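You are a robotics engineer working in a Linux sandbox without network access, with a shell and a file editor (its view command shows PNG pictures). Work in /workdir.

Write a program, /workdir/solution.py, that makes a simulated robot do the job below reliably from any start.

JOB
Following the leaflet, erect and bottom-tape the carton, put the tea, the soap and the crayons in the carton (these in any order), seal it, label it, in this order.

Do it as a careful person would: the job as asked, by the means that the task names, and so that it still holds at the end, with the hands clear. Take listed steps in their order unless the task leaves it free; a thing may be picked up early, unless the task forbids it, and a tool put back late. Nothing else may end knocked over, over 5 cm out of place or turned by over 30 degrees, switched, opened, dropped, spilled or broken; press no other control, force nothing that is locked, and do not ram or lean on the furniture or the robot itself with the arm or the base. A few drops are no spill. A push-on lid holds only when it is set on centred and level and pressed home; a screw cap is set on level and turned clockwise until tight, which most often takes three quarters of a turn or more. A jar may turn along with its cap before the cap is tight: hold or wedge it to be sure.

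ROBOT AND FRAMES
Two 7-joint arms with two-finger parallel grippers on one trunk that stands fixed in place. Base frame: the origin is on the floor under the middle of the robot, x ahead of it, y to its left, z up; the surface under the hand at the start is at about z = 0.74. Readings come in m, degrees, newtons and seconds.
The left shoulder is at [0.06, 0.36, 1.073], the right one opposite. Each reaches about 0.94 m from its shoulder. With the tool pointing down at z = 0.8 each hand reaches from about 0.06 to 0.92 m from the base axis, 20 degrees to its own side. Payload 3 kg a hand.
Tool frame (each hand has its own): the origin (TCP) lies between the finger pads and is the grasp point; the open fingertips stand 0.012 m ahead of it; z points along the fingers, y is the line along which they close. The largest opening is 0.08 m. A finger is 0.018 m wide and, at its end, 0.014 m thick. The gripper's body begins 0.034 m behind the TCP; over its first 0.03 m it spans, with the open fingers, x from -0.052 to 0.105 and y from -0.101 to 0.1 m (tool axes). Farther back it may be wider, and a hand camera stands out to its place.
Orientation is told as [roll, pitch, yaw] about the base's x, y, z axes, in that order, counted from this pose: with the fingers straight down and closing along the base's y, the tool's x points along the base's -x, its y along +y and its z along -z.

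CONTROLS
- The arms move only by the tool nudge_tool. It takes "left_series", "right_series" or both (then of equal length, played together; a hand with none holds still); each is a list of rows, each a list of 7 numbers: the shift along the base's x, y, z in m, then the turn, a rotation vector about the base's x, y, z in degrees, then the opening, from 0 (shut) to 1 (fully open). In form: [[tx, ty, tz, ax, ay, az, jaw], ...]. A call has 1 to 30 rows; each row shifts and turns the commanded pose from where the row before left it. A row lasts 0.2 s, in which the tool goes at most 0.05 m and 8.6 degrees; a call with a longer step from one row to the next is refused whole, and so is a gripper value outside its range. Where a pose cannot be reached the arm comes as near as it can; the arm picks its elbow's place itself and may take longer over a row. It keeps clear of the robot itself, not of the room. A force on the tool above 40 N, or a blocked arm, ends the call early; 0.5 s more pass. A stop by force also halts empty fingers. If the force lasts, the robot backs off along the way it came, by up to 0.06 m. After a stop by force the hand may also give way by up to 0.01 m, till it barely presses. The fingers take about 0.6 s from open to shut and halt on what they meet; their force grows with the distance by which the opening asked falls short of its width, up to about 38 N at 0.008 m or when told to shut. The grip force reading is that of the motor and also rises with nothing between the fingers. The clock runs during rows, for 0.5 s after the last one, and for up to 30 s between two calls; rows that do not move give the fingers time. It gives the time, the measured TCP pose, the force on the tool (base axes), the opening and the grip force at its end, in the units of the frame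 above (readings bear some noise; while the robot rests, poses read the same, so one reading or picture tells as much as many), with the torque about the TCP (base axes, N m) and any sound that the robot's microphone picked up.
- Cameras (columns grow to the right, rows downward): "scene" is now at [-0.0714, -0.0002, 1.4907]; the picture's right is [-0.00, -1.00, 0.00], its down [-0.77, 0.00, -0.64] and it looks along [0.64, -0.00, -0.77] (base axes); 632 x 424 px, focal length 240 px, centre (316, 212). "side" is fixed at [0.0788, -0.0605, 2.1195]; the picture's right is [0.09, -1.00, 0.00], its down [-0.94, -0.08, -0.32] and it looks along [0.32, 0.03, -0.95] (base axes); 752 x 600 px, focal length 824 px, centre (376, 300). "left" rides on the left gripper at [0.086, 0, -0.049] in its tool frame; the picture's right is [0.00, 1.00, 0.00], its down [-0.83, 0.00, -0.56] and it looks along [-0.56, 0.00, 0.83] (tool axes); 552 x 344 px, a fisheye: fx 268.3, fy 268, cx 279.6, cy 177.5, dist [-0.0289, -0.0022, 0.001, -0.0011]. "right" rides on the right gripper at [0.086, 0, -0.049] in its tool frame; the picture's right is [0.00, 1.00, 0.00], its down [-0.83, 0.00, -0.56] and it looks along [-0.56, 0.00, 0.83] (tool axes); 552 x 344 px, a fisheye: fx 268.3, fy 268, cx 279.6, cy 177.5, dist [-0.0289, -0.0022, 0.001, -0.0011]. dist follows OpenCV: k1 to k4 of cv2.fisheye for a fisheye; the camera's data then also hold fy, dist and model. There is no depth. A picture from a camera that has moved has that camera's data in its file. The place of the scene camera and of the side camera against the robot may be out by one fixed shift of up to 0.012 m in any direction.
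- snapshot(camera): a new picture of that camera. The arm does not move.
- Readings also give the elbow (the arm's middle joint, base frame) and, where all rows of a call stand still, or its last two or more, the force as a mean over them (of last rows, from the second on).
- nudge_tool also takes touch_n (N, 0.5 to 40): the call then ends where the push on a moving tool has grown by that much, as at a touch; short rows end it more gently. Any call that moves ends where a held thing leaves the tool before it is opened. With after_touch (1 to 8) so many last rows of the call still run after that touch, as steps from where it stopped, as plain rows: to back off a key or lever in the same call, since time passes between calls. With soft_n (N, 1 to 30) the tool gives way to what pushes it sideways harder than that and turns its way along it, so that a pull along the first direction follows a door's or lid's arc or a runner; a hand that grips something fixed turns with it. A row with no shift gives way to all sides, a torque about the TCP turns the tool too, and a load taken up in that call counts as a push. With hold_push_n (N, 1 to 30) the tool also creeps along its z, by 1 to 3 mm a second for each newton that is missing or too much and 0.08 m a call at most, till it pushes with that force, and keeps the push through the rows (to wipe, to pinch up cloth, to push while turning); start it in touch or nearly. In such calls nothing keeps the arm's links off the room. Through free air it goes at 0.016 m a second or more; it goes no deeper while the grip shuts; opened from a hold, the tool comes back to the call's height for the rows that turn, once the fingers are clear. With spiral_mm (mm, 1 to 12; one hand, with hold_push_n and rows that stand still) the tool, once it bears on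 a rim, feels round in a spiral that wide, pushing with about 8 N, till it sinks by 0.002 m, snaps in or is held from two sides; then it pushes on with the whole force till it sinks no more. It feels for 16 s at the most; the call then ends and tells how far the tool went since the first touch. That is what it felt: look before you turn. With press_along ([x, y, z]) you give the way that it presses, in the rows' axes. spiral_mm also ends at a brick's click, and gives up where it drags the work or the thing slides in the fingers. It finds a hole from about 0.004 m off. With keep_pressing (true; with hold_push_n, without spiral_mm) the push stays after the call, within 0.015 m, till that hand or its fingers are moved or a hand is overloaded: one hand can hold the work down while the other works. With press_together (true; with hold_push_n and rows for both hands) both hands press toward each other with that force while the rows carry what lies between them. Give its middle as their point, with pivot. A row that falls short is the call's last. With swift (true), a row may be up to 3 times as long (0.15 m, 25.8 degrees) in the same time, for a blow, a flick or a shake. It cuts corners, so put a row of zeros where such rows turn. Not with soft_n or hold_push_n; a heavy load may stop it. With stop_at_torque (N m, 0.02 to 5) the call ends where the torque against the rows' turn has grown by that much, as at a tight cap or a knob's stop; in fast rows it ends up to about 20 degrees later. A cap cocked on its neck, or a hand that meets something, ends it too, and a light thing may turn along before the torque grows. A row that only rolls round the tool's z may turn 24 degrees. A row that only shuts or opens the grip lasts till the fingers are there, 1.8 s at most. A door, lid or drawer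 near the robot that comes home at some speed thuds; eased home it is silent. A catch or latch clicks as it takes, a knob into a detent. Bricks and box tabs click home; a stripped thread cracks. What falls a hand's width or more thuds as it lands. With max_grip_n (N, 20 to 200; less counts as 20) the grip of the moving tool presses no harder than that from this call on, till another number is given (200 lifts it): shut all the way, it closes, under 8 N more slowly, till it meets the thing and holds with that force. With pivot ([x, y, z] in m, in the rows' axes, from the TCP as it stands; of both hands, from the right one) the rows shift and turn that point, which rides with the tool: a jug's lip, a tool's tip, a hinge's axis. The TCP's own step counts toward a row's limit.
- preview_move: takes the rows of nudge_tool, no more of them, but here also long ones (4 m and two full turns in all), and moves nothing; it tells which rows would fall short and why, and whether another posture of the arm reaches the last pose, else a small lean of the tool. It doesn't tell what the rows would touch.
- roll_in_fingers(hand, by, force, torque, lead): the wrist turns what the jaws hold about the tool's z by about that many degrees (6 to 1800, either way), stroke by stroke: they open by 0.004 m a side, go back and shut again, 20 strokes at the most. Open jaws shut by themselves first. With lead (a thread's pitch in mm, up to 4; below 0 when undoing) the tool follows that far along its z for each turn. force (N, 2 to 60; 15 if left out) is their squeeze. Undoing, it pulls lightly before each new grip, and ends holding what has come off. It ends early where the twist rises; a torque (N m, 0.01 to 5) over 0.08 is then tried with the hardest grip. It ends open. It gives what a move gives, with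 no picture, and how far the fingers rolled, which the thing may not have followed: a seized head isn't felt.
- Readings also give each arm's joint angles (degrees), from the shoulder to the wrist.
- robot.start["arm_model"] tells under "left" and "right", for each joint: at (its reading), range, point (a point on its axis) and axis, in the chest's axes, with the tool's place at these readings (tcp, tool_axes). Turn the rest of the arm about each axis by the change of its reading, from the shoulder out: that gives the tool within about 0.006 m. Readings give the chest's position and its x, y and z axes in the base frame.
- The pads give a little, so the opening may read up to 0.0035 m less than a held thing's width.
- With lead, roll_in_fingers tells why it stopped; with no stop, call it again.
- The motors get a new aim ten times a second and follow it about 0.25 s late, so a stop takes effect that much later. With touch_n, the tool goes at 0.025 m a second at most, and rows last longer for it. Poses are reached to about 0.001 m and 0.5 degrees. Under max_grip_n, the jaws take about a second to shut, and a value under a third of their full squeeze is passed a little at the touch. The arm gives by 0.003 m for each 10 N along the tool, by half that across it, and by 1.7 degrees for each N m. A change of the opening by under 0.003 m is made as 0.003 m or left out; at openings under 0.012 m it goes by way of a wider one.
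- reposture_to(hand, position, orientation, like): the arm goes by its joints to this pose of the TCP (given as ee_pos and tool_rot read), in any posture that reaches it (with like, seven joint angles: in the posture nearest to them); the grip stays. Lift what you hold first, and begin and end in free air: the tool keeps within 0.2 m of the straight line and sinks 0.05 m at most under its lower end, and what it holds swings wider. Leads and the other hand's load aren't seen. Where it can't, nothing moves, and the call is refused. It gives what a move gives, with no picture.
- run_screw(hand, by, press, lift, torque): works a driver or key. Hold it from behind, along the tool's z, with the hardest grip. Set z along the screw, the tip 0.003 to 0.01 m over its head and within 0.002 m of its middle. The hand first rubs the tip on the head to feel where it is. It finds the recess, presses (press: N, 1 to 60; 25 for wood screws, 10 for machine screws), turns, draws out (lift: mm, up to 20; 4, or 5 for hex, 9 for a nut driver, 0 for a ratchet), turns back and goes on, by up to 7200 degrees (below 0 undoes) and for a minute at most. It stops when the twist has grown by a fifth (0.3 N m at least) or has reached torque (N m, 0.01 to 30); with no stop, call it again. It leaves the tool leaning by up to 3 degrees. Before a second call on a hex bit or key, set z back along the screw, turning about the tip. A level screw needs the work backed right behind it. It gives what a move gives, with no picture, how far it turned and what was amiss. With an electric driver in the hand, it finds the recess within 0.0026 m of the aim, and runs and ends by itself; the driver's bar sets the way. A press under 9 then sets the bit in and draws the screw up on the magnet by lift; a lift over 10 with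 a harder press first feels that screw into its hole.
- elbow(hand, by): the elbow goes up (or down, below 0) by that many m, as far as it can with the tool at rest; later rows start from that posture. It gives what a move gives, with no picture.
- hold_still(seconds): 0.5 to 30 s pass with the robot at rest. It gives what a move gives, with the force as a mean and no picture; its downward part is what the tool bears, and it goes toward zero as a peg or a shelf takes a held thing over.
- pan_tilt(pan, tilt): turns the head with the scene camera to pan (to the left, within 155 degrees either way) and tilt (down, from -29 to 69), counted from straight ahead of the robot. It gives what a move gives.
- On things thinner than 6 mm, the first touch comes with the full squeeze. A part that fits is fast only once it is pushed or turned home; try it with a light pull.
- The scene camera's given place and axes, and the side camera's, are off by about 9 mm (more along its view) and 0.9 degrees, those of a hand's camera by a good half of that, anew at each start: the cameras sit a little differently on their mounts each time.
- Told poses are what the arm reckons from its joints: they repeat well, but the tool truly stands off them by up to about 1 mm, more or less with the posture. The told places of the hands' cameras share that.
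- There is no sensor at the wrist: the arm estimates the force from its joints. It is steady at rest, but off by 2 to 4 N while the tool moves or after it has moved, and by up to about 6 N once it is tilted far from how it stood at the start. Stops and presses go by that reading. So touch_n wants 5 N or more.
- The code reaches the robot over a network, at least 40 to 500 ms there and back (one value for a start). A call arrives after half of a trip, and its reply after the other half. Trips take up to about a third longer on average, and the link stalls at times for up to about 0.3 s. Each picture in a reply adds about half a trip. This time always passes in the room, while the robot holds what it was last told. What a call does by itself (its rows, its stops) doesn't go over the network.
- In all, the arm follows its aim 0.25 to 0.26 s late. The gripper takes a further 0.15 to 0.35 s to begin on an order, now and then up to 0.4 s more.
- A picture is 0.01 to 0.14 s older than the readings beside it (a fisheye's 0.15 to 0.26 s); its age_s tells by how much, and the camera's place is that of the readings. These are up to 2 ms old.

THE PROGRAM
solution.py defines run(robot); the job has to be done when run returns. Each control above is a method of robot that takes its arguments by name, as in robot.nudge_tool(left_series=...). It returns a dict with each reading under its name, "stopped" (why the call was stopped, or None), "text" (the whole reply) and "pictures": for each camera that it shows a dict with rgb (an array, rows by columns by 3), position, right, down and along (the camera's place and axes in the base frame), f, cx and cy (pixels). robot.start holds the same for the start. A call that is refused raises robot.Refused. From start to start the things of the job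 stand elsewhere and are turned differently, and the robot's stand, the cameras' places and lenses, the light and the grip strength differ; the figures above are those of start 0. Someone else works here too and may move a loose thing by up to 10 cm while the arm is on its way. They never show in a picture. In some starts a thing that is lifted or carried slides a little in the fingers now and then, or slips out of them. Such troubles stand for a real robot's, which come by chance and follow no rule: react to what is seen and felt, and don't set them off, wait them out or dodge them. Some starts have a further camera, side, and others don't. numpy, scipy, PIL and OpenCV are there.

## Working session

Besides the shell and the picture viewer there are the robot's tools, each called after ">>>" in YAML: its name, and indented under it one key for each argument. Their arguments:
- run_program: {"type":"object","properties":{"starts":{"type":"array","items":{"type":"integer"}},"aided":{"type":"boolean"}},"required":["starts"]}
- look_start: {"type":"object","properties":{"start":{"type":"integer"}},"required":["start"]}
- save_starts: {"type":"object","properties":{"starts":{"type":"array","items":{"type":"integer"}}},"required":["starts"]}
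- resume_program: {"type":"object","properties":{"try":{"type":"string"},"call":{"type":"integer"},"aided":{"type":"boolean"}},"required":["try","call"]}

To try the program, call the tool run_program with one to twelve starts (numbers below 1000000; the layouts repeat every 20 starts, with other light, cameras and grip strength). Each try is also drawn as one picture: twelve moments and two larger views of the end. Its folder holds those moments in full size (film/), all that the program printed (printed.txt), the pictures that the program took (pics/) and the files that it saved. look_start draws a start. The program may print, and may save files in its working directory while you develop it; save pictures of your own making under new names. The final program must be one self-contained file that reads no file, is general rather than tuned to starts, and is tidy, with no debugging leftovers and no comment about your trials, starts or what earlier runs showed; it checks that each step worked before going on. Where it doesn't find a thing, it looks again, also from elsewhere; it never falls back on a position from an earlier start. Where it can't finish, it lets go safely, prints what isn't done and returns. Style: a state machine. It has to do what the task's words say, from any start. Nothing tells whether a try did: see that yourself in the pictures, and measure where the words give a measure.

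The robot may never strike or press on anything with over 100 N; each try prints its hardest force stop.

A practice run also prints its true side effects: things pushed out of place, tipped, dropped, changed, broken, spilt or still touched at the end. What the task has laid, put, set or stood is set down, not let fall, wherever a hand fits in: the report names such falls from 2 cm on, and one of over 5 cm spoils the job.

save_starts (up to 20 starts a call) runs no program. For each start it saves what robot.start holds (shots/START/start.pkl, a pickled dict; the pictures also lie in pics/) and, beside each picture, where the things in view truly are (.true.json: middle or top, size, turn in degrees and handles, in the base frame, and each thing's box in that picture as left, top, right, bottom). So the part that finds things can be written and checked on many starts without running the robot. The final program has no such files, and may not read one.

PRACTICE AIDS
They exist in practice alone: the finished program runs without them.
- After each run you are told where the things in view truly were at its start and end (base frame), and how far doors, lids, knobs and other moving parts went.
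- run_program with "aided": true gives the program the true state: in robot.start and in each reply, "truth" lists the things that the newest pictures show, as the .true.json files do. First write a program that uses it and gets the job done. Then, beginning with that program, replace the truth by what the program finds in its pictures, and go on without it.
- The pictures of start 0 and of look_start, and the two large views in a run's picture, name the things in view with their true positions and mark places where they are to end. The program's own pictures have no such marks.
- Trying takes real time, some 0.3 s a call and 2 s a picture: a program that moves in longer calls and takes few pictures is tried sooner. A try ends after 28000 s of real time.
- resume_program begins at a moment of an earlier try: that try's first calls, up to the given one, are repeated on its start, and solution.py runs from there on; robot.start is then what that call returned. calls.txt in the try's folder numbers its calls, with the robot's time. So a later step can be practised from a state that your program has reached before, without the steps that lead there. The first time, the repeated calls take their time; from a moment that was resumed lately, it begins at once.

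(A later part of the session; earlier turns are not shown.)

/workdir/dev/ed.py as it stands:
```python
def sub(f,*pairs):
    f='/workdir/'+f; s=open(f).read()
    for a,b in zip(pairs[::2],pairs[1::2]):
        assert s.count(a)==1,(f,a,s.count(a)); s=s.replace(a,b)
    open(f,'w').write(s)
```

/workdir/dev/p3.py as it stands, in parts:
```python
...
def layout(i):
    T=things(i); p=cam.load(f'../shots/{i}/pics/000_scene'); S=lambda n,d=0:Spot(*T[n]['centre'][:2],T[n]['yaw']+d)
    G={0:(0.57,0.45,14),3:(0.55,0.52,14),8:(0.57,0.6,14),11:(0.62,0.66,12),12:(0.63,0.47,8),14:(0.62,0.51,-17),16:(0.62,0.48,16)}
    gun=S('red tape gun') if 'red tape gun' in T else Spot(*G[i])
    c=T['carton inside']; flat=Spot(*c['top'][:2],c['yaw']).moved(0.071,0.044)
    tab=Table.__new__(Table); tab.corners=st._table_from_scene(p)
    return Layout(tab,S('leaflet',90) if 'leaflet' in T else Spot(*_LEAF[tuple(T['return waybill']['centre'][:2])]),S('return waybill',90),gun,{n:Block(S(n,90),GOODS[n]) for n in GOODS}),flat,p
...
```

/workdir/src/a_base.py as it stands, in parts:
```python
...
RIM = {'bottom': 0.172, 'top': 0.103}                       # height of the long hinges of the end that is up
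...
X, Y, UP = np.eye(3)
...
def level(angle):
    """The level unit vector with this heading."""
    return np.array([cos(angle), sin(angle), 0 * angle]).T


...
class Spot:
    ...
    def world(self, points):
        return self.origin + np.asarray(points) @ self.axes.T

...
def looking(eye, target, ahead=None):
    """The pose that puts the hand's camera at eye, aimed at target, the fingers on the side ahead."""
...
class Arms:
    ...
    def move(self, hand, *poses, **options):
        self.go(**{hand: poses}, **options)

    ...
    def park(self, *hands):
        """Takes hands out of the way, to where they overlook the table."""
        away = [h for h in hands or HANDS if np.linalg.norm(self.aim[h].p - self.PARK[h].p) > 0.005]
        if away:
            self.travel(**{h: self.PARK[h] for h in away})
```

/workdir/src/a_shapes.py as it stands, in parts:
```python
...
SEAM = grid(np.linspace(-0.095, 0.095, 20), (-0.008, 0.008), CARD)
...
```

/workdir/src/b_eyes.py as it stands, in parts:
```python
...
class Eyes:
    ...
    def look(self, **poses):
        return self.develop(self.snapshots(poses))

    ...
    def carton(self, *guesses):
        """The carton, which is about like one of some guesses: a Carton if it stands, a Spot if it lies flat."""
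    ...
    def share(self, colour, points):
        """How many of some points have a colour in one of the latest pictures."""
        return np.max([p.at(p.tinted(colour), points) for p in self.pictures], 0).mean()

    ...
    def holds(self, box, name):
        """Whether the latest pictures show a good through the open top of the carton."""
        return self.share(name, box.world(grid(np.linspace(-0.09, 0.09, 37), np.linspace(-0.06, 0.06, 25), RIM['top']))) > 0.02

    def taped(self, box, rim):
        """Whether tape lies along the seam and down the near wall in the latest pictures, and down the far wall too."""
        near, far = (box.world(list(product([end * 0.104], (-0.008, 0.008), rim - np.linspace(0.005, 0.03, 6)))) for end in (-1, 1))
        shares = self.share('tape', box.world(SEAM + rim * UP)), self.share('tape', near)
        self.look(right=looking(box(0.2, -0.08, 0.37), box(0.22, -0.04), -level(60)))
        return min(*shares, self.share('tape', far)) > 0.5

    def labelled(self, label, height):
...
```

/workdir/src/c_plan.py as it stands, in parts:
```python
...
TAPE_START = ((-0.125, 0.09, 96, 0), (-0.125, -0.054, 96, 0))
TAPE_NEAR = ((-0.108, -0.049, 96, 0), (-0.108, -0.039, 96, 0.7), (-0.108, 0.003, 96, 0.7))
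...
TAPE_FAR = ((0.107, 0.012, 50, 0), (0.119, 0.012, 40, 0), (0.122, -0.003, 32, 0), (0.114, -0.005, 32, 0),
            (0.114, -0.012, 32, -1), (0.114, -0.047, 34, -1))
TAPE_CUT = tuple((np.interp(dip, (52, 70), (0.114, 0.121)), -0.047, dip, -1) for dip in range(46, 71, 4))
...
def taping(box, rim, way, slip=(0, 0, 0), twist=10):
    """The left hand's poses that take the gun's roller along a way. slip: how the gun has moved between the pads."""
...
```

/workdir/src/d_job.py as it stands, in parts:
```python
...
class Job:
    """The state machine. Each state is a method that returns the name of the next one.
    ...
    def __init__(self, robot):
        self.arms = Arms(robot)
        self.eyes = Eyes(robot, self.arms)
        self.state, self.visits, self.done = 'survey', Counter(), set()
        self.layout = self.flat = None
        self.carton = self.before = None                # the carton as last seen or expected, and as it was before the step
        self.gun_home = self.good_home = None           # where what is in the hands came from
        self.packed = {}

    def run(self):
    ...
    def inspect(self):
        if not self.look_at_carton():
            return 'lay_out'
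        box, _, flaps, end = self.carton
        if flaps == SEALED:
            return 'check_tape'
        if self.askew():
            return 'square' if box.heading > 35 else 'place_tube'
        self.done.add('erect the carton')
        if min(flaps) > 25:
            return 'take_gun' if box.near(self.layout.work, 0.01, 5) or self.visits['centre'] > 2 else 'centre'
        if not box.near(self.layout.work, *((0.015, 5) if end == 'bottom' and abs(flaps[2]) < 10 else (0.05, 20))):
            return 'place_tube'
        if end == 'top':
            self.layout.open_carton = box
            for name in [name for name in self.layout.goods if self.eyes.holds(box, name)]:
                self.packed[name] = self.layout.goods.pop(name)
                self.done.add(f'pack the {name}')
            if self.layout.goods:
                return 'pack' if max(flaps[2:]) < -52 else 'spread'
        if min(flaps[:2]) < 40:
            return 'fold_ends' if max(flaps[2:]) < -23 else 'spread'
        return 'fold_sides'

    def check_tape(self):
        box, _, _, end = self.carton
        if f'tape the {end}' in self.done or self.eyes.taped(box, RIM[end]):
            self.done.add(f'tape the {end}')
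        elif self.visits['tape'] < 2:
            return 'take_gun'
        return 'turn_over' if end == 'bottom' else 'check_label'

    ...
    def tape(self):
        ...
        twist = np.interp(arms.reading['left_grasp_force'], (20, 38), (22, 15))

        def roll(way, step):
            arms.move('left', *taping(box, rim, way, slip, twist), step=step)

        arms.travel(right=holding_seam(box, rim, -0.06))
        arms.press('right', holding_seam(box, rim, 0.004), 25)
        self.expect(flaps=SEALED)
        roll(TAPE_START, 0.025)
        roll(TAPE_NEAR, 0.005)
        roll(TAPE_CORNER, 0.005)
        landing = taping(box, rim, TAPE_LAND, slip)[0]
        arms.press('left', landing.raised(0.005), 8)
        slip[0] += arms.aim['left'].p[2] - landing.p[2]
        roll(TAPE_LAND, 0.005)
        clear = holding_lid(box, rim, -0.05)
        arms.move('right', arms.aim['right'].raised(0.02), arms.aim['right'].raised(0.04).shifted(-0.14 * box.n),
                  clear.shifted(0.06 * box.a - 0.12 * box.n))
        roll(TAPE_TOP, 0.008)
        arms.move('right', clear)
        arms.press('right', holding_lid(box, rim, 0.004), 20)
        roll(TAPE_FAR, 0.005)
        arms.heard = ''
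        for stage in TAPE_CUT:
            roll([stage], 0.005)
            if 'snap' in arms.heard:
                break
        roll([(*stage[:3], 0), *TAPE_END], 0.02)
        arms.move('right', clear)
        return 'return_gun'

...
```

View /tmp/a.png

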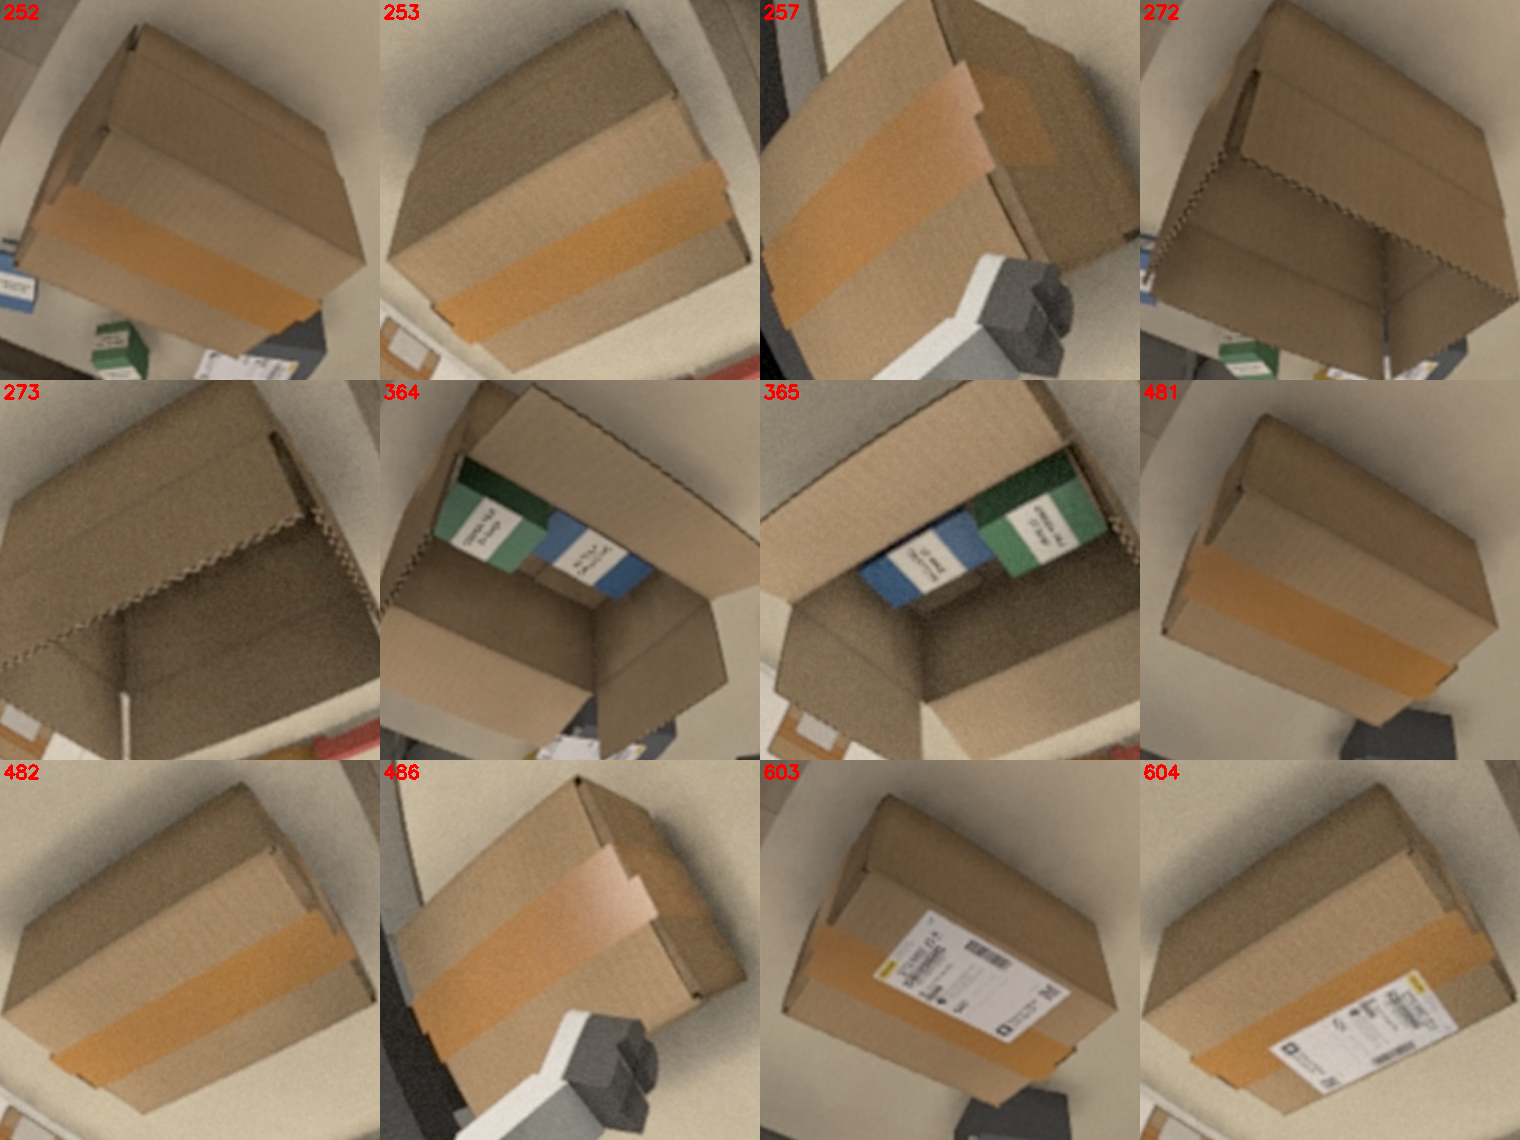

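```bash
cd /workdir && cat > dev/x20.py <<'E'

def _x(self):
    b=self.carton.box; a=self.arms
    a.park('left')
    self.eyes.look(right=looking(b(-0.22,-0.06,0.16),b(-0.1,0,0.08),UP))
    raise SystemExit
Job.check_tape=_x
E
./B resume=71_40@482 extra=dev/x20.py; grep -n 'snap' runs/07*/log.txt runs/068*/log.txt runs/064*/log.txt | grep -v 'w2[6789]\.' | cut -c1-170 | sed -E 's/ q[-0-9,]+//' | head -20
```

```text
runs/070_start40/log.txt:2:1 snapshots+3 nudge t1 L F-1,2,0 w80.1 
runs/070_start40/log.txt:3:2 snapshots+3 repos t4 L F0,2,0 w80.1 R F-1,-1,1 w80.1 q5,-22,7,143,3,58,10 
runs/070_start40/log.txt:4:3 snapshots+3 repos t6 L F0,2,0 w80.1 R F-1,0,-1 w80.1 q13,-20,1,140,2,57,-30 
runs/070_start40/log.txt:5:4 snapshots+3 nudge t7 L F0,2,0 w80.1 R F-1,0,-1 w80.1 q13,-20,1,140,2,57,-30 
runs/070_start40/log.txt:6:5 snapshots+4 hold_ t8 L F0,2,0 w80.1 R F-1,0,-1 w80.1 q13,-20,1,140,2,57,-30 
runs/070_start40/log.txt:7:8 snapshots+3 repos t12 L F-1,2,-1 w80.1 R F-1,0,-1 w80.1 q13,-20,1,140,2,57,-30 
runs/070_start40/log.txt:8:9 snapshots+3 repos t14 L F-1,2,0 w80.1 R F1,-1,-2 w80.1 q28,-38,0,160,4,39,28 
runs/070_start40/log.txt:9:10 snapshots+3 nudge t15 L F-2,2,0 w80.1 R F0,0,0 w80.1 q28,-36,0,161,5,36,27 
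runs/070_start40/log.txt:10:11 snapshots+4 hold_ t17 L F-1,2,0 w80.1 R F0,0,-1 w80.1 q28,-36,0,161,5,36,27 
runs/070_start40/log.txt:11:14 snapshots+3 repos t20 L F-1,2,1 w80.1 R F0,0,-1 w80.1 q28,-36,0,161,5,36,27 
runs/070_start40/log.txt:12:15 snapshots+3 repos t22 L F-1,2,2 w80.1 R F0,2,-2 w80.1 q-1,-10,0,135,46,70,16 
runs/070_start40/log.txt:13:16 snapshots+3 nudge t23 L F-1,2,2 w80.1 R F-1,2,-2 w80.1 q-1,-11,0,135,46,70,16 
runs/070_start40/log.txt:14:17 snapshots+4 hold_ t25 L F-1,2,2 w80.1 R F-1,2,-2 w80.1 q-1,-11,0,135,46,70,16 
runs/070_start40/log.txt:15:20 snapshots+3 repos t28 L F-1,1,0 w80.1 R F-1,2,-2 w80.1 q-1,-11,0,135,46,70,16 
runs/070_start40/log.txt:16:21 snapshots+3 repos t31 L F-1,0,0 w80.1 R F-1,0,-4 w80.1 q10,28,1,68,16,112,10 
runs/070_start40/log.txt:17:22 snapshots+3 nudge t32 L F-1,0,0 w80.1 R F-1,0,-4 w80.1 q10,28,1,68,16,112,10 
runs/070_start40/log.txt:18:23 snapshots+4 hold_ t34 L F-1,0,0 w80.1 R F-1,0,-4 w80.1 q10,28,1,68,16,112,10 
runs/070_start40/log.txt:21:26 snapshots+3 repos t68 L F0,1,0 w80.1 R F1,0,-2 w80.1 q19,-14,0,133,0,72,0 
runs/070_start40/log.txt:22:27 snapshots+3 nudge t70 R F-1,-1,-2 w80.1 
runs/070_start40/log.txt:23:28 snapshots+4 hold_ t71 L F0,1,1 w80.1 R F0,-1,-2 w80.1 q19,-7,0,140,0,57,0 
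```

>>> resume_program:
  try: "071_start40"
  call: 482
  aided: true

```text
start 40: the program ran to its end; ended at 1104 s after 6 calls; force stops 0; side effects: crayons was let fall 3 cm into its place; picture: runs/072_start40/film.png
truly, at the start (base frame, m): tea middle [0.581, -0.371, 0.77], turned 52.0 degrees; carton inside top [0.425, 0.201, 0.813], turned -102.0 degrees; soap middle [0.509, -0.199, 0.757], turned 20.0 degrees; crayons middle [0.409, -0.327, 0.754], turned -161.0 degrees; return waybill middle [0.69, -0.245, 0.815], turned -68.0 degrees; leaflet middle [0.843, 0.19, 0.873], turned -89.0 degrees; carton left top flap middle [0.556, 0.205, 0.748], turned to 0.0 degrees (shut 90.0, open 0.0); carton front top flap middle [0.553, 0.174, 0.742], turned to 0.0 degrees (shut 90.0, open 0.0); carton left wall middle [0.475, 0.221, 0.748], turned to 2.0 degrees (shut 90.0, open 0.0); carton back top flap middle [0.525, 0.037, 0.751], turned to 0.0 degrees (shut 90.0, open 0.0); red tape gun middle [0.545, 0.414, 0.769], turned 2.0 degrees; carton right top flap middle [0.515, 0.009, 0.744], turned to -0.0 degrees (shut 90.0, open 0.0); label feeder middle [0.714, -0.235, 0.777], turned -68.0 degrees; carton back wall middle [0.44, 0.055, 0.751], turned to 178.0 degrees (shut 90.0, open 0.0); carton left bottom flap middle [0.394, 0.238, 0.748], turned to 0.0 degrees (shut 90.0, open 0.0); carton front bottom flap middle [0.384, 0.21, 0.742], turned to 0.0 degrees (shut 90.0, open 0.0)
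truly, at the end (base frame, m): carton middle [0.477, 0.031, 0.792], turned 2.0 degrees; tea middle [0.431, -0.042, 0.777], turned 92.0 degrees; carton inside top [0.48, -0.041, 0.748], turned 2.0 degrees; soap middle [0.74, -0.39, 0.757], turned 0.0 degrees; crayons middle [0.526, -0.038, 0.761], turned 92.0 degrees; return waybill middle [0.69, -0.245, 0.815], turned -68.0 degrees; carton left top flap middle [0.417, -0.041, 0.839], turned to 90.0 degrees (shut 90.0, open 0.0); carton left wall middle [0.381, -0.044, 0.792], turned to 87.2 degrees (shut 90.0, open 0.0); carton back top flap middle [0.488, -0.077, 0.843], turned to 90.3 degrees (shut 90.0, open 0.0); carton front top flap middle [0.479, -0.005, 0.843], turned to 90.3 degrees (shut 90.0, open 0.0); carton left bottom flap middle [0.417, -0.041, 0.745], turned to 89.7 degrees (shut 90.0, open 0.0); carton back wall middle [0.489, -0.112, 0.792], turned to 92.8 degrees (shut 90.0, open 0.0); carton back bottom flap middle [0.488, -0.077, 0.742], turned to 90.0 degrees (shut 90.0, open 0.0); carton front bottom flap middle [0.479, -0.005, 0.742], turned to 90.0 degrees (shut 90.0, open 0.0); carton right top flap middle [0.549, -0.04, 0.839], turned to 90.0 degrees (shut 90.0, open 0.0); carton right bottom flap middle [0.549, -0.04, 0.745], turned to 89.7 degrees (shut 90.0, open 0.0)
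truly, parts that move: carton left top flap turns from 90 (shut) to 0 (open) degrees: 0 at the start, -0.8 to 109.9 on the way, 90 at the end; carton front top flap turns from 90 (shut) to 0 (open) degrees: 0 at the start, -116.2 to 90.9 on the way, 90.3 at the end; carton left wall turns from 90 (shut) to 0 (open) degrees: 2 at the start, 2 to 87.3 on the way, 87.2 at the end; carton back top flap turns from 90 (shut) to 0 (open) degrees: 0 at the start, -116.7 to 90.3 on the way, 90.3 at the end; carton right top flap turns from 90 (shut) to 0 (open) degrees: -0 at the start, -0 to 107.1 on the way, 90 at the end; carton back wall turns from 90 (shut) to 0 (open) degrees: 178 at the start, 92.7 to 178 on the way, 92.8 at the end; carton left bottom flap turns from 90 (shut) to 0 (open) degrees: 0 at the start, 0 to 90 on the way, 89.7 at the end; carton front bottom flap turns from 90 (shut) to 0 (open) degrees: 0 at the start, 0 to 90.3 on the way, 90 at the end
stopped at check_tape
```

```bash
cd /workdir && f=$(ls runs/072_start40/pics/*_right.png | sort -V | tail -1); python -c "
from PIL import Image; import numpy as np
im=Image.open('$f').convert('RGB'); a=(255*(np.array(im)/255.)**0.6).astype('uint8'); Image.fromarray(a).rotate(180).resize((1104,688),Image.BICUBIC).save('/tmp/a.png')"; grep 'heard.*snap' runs/0[67]*/log.txt | grep 'F-[5-9],\|F-1[0-9],' | sed -E 's/ q[-0-9,]+//' | cut -c1-150 | head -12
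```

```text
runs/071_start40/log.txt:444 roll+1 nudge t1004 L F-8,0,-2 w25.0 heard: rip, snap, rip, rip 
```

View /tmp/a.png

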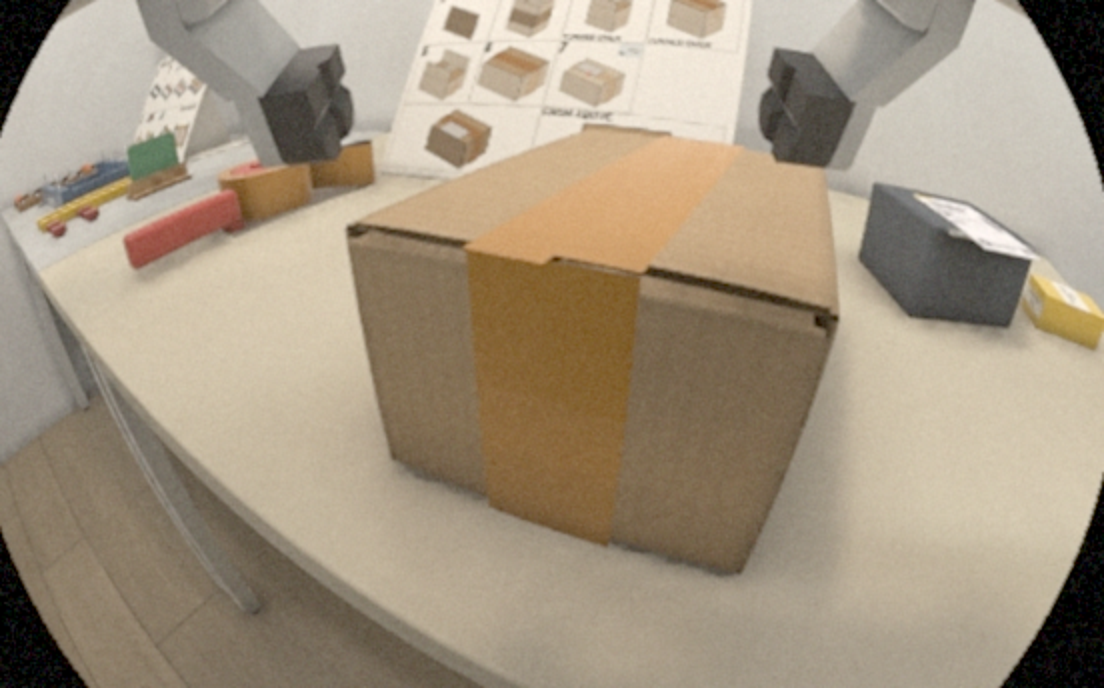

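```bash
cd /workdir/dev && python - <<'E'
from ed import sub
sub('src/b_eyes.py',
'''        """Whether tape lies along the seam and down the near wall in the latest pictures, and down the far wall too."""
        near, far = (box.world(list(product([end * 0.104], (-0.008, 0.008), rim - np.linspace(0.005, 0.03, 6)))) for end in (-1, 1))
        shares = self.share('tape', box.world(SEAM + rim * UP)), self.share('tape', near)
        self.look(right=looking(box(0.2, -0.08, 0.37), box(0.22, -0.04), -level(60)))
        return min(*shares, self.share('tape', far)) > 0.5
''','''        """Whether the tape on the seam goes on down the far wall."""
        self.look(right=looking(box(0.2, -0.08, 0.37), box(0.22, -0.04), -level(60)))
        tab, beside = (self.share('tape', box.world(list(product([0.104], (-n, n), rim - np.linspace(0.01, 0.035, 8)))))
                       for n in (0.008, 0.045))
        return tab - beside > 0.2
''',"RIM['top']))) > 0.02","RIM['top']))) > 0.055")
sub('src/d_job.py',
"        self.packed = {}\n","        self.packed, self.sounded_right = {}, False\n",
"        if f'tape the {end}' in self.done or self.eyes.taped(box, RIM[end]):","        if f'tape the {end}' in self.done or self.sounded_right and self.eyes.taped(box, RIM[end]):",
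'''        roll(TAPE_START, 0.025)
        roll(TAPE_NEAR, 0.005)
''','''        roll(TAPE_START, 0.025)
        self.sounded_right = False
        caught = 'rip' in roll(TAPE_NEAR, 0.005)
''',
'''            arms.move('left', *taping(box, rim, way, slip, twist), step=step)

''','''            arms.move('left', *taping(box, rim, way, slip, twist), step=step)
            return arms.heard

        arms.heard = ''
''',
'''        roll(TAPE_FAR, 0.005)
        arms.heard = ''
        for stage in TAPE_CUT:
            roll([stage], 0.005)
            if 'snap' in arms.heard:
                break
''','''        torn = 'snap' in roll(TAPE_FAR, 0.005)
        arms.heard = ''
        for stage in TAPE_CUT:
            if 'snap' in roll([stage], 0.005):
                self.sounded_right = caught and not torn
                break
''',
"            for name in [name for name in self.layout.goods if self.eyes.holds(box, name)]:","            for name in [name for name in self.layout.goods if self.eyes.holds(box, name) and self.visits['pack']]:")
E
cd .. && ./B
```

```text
(no output)
```

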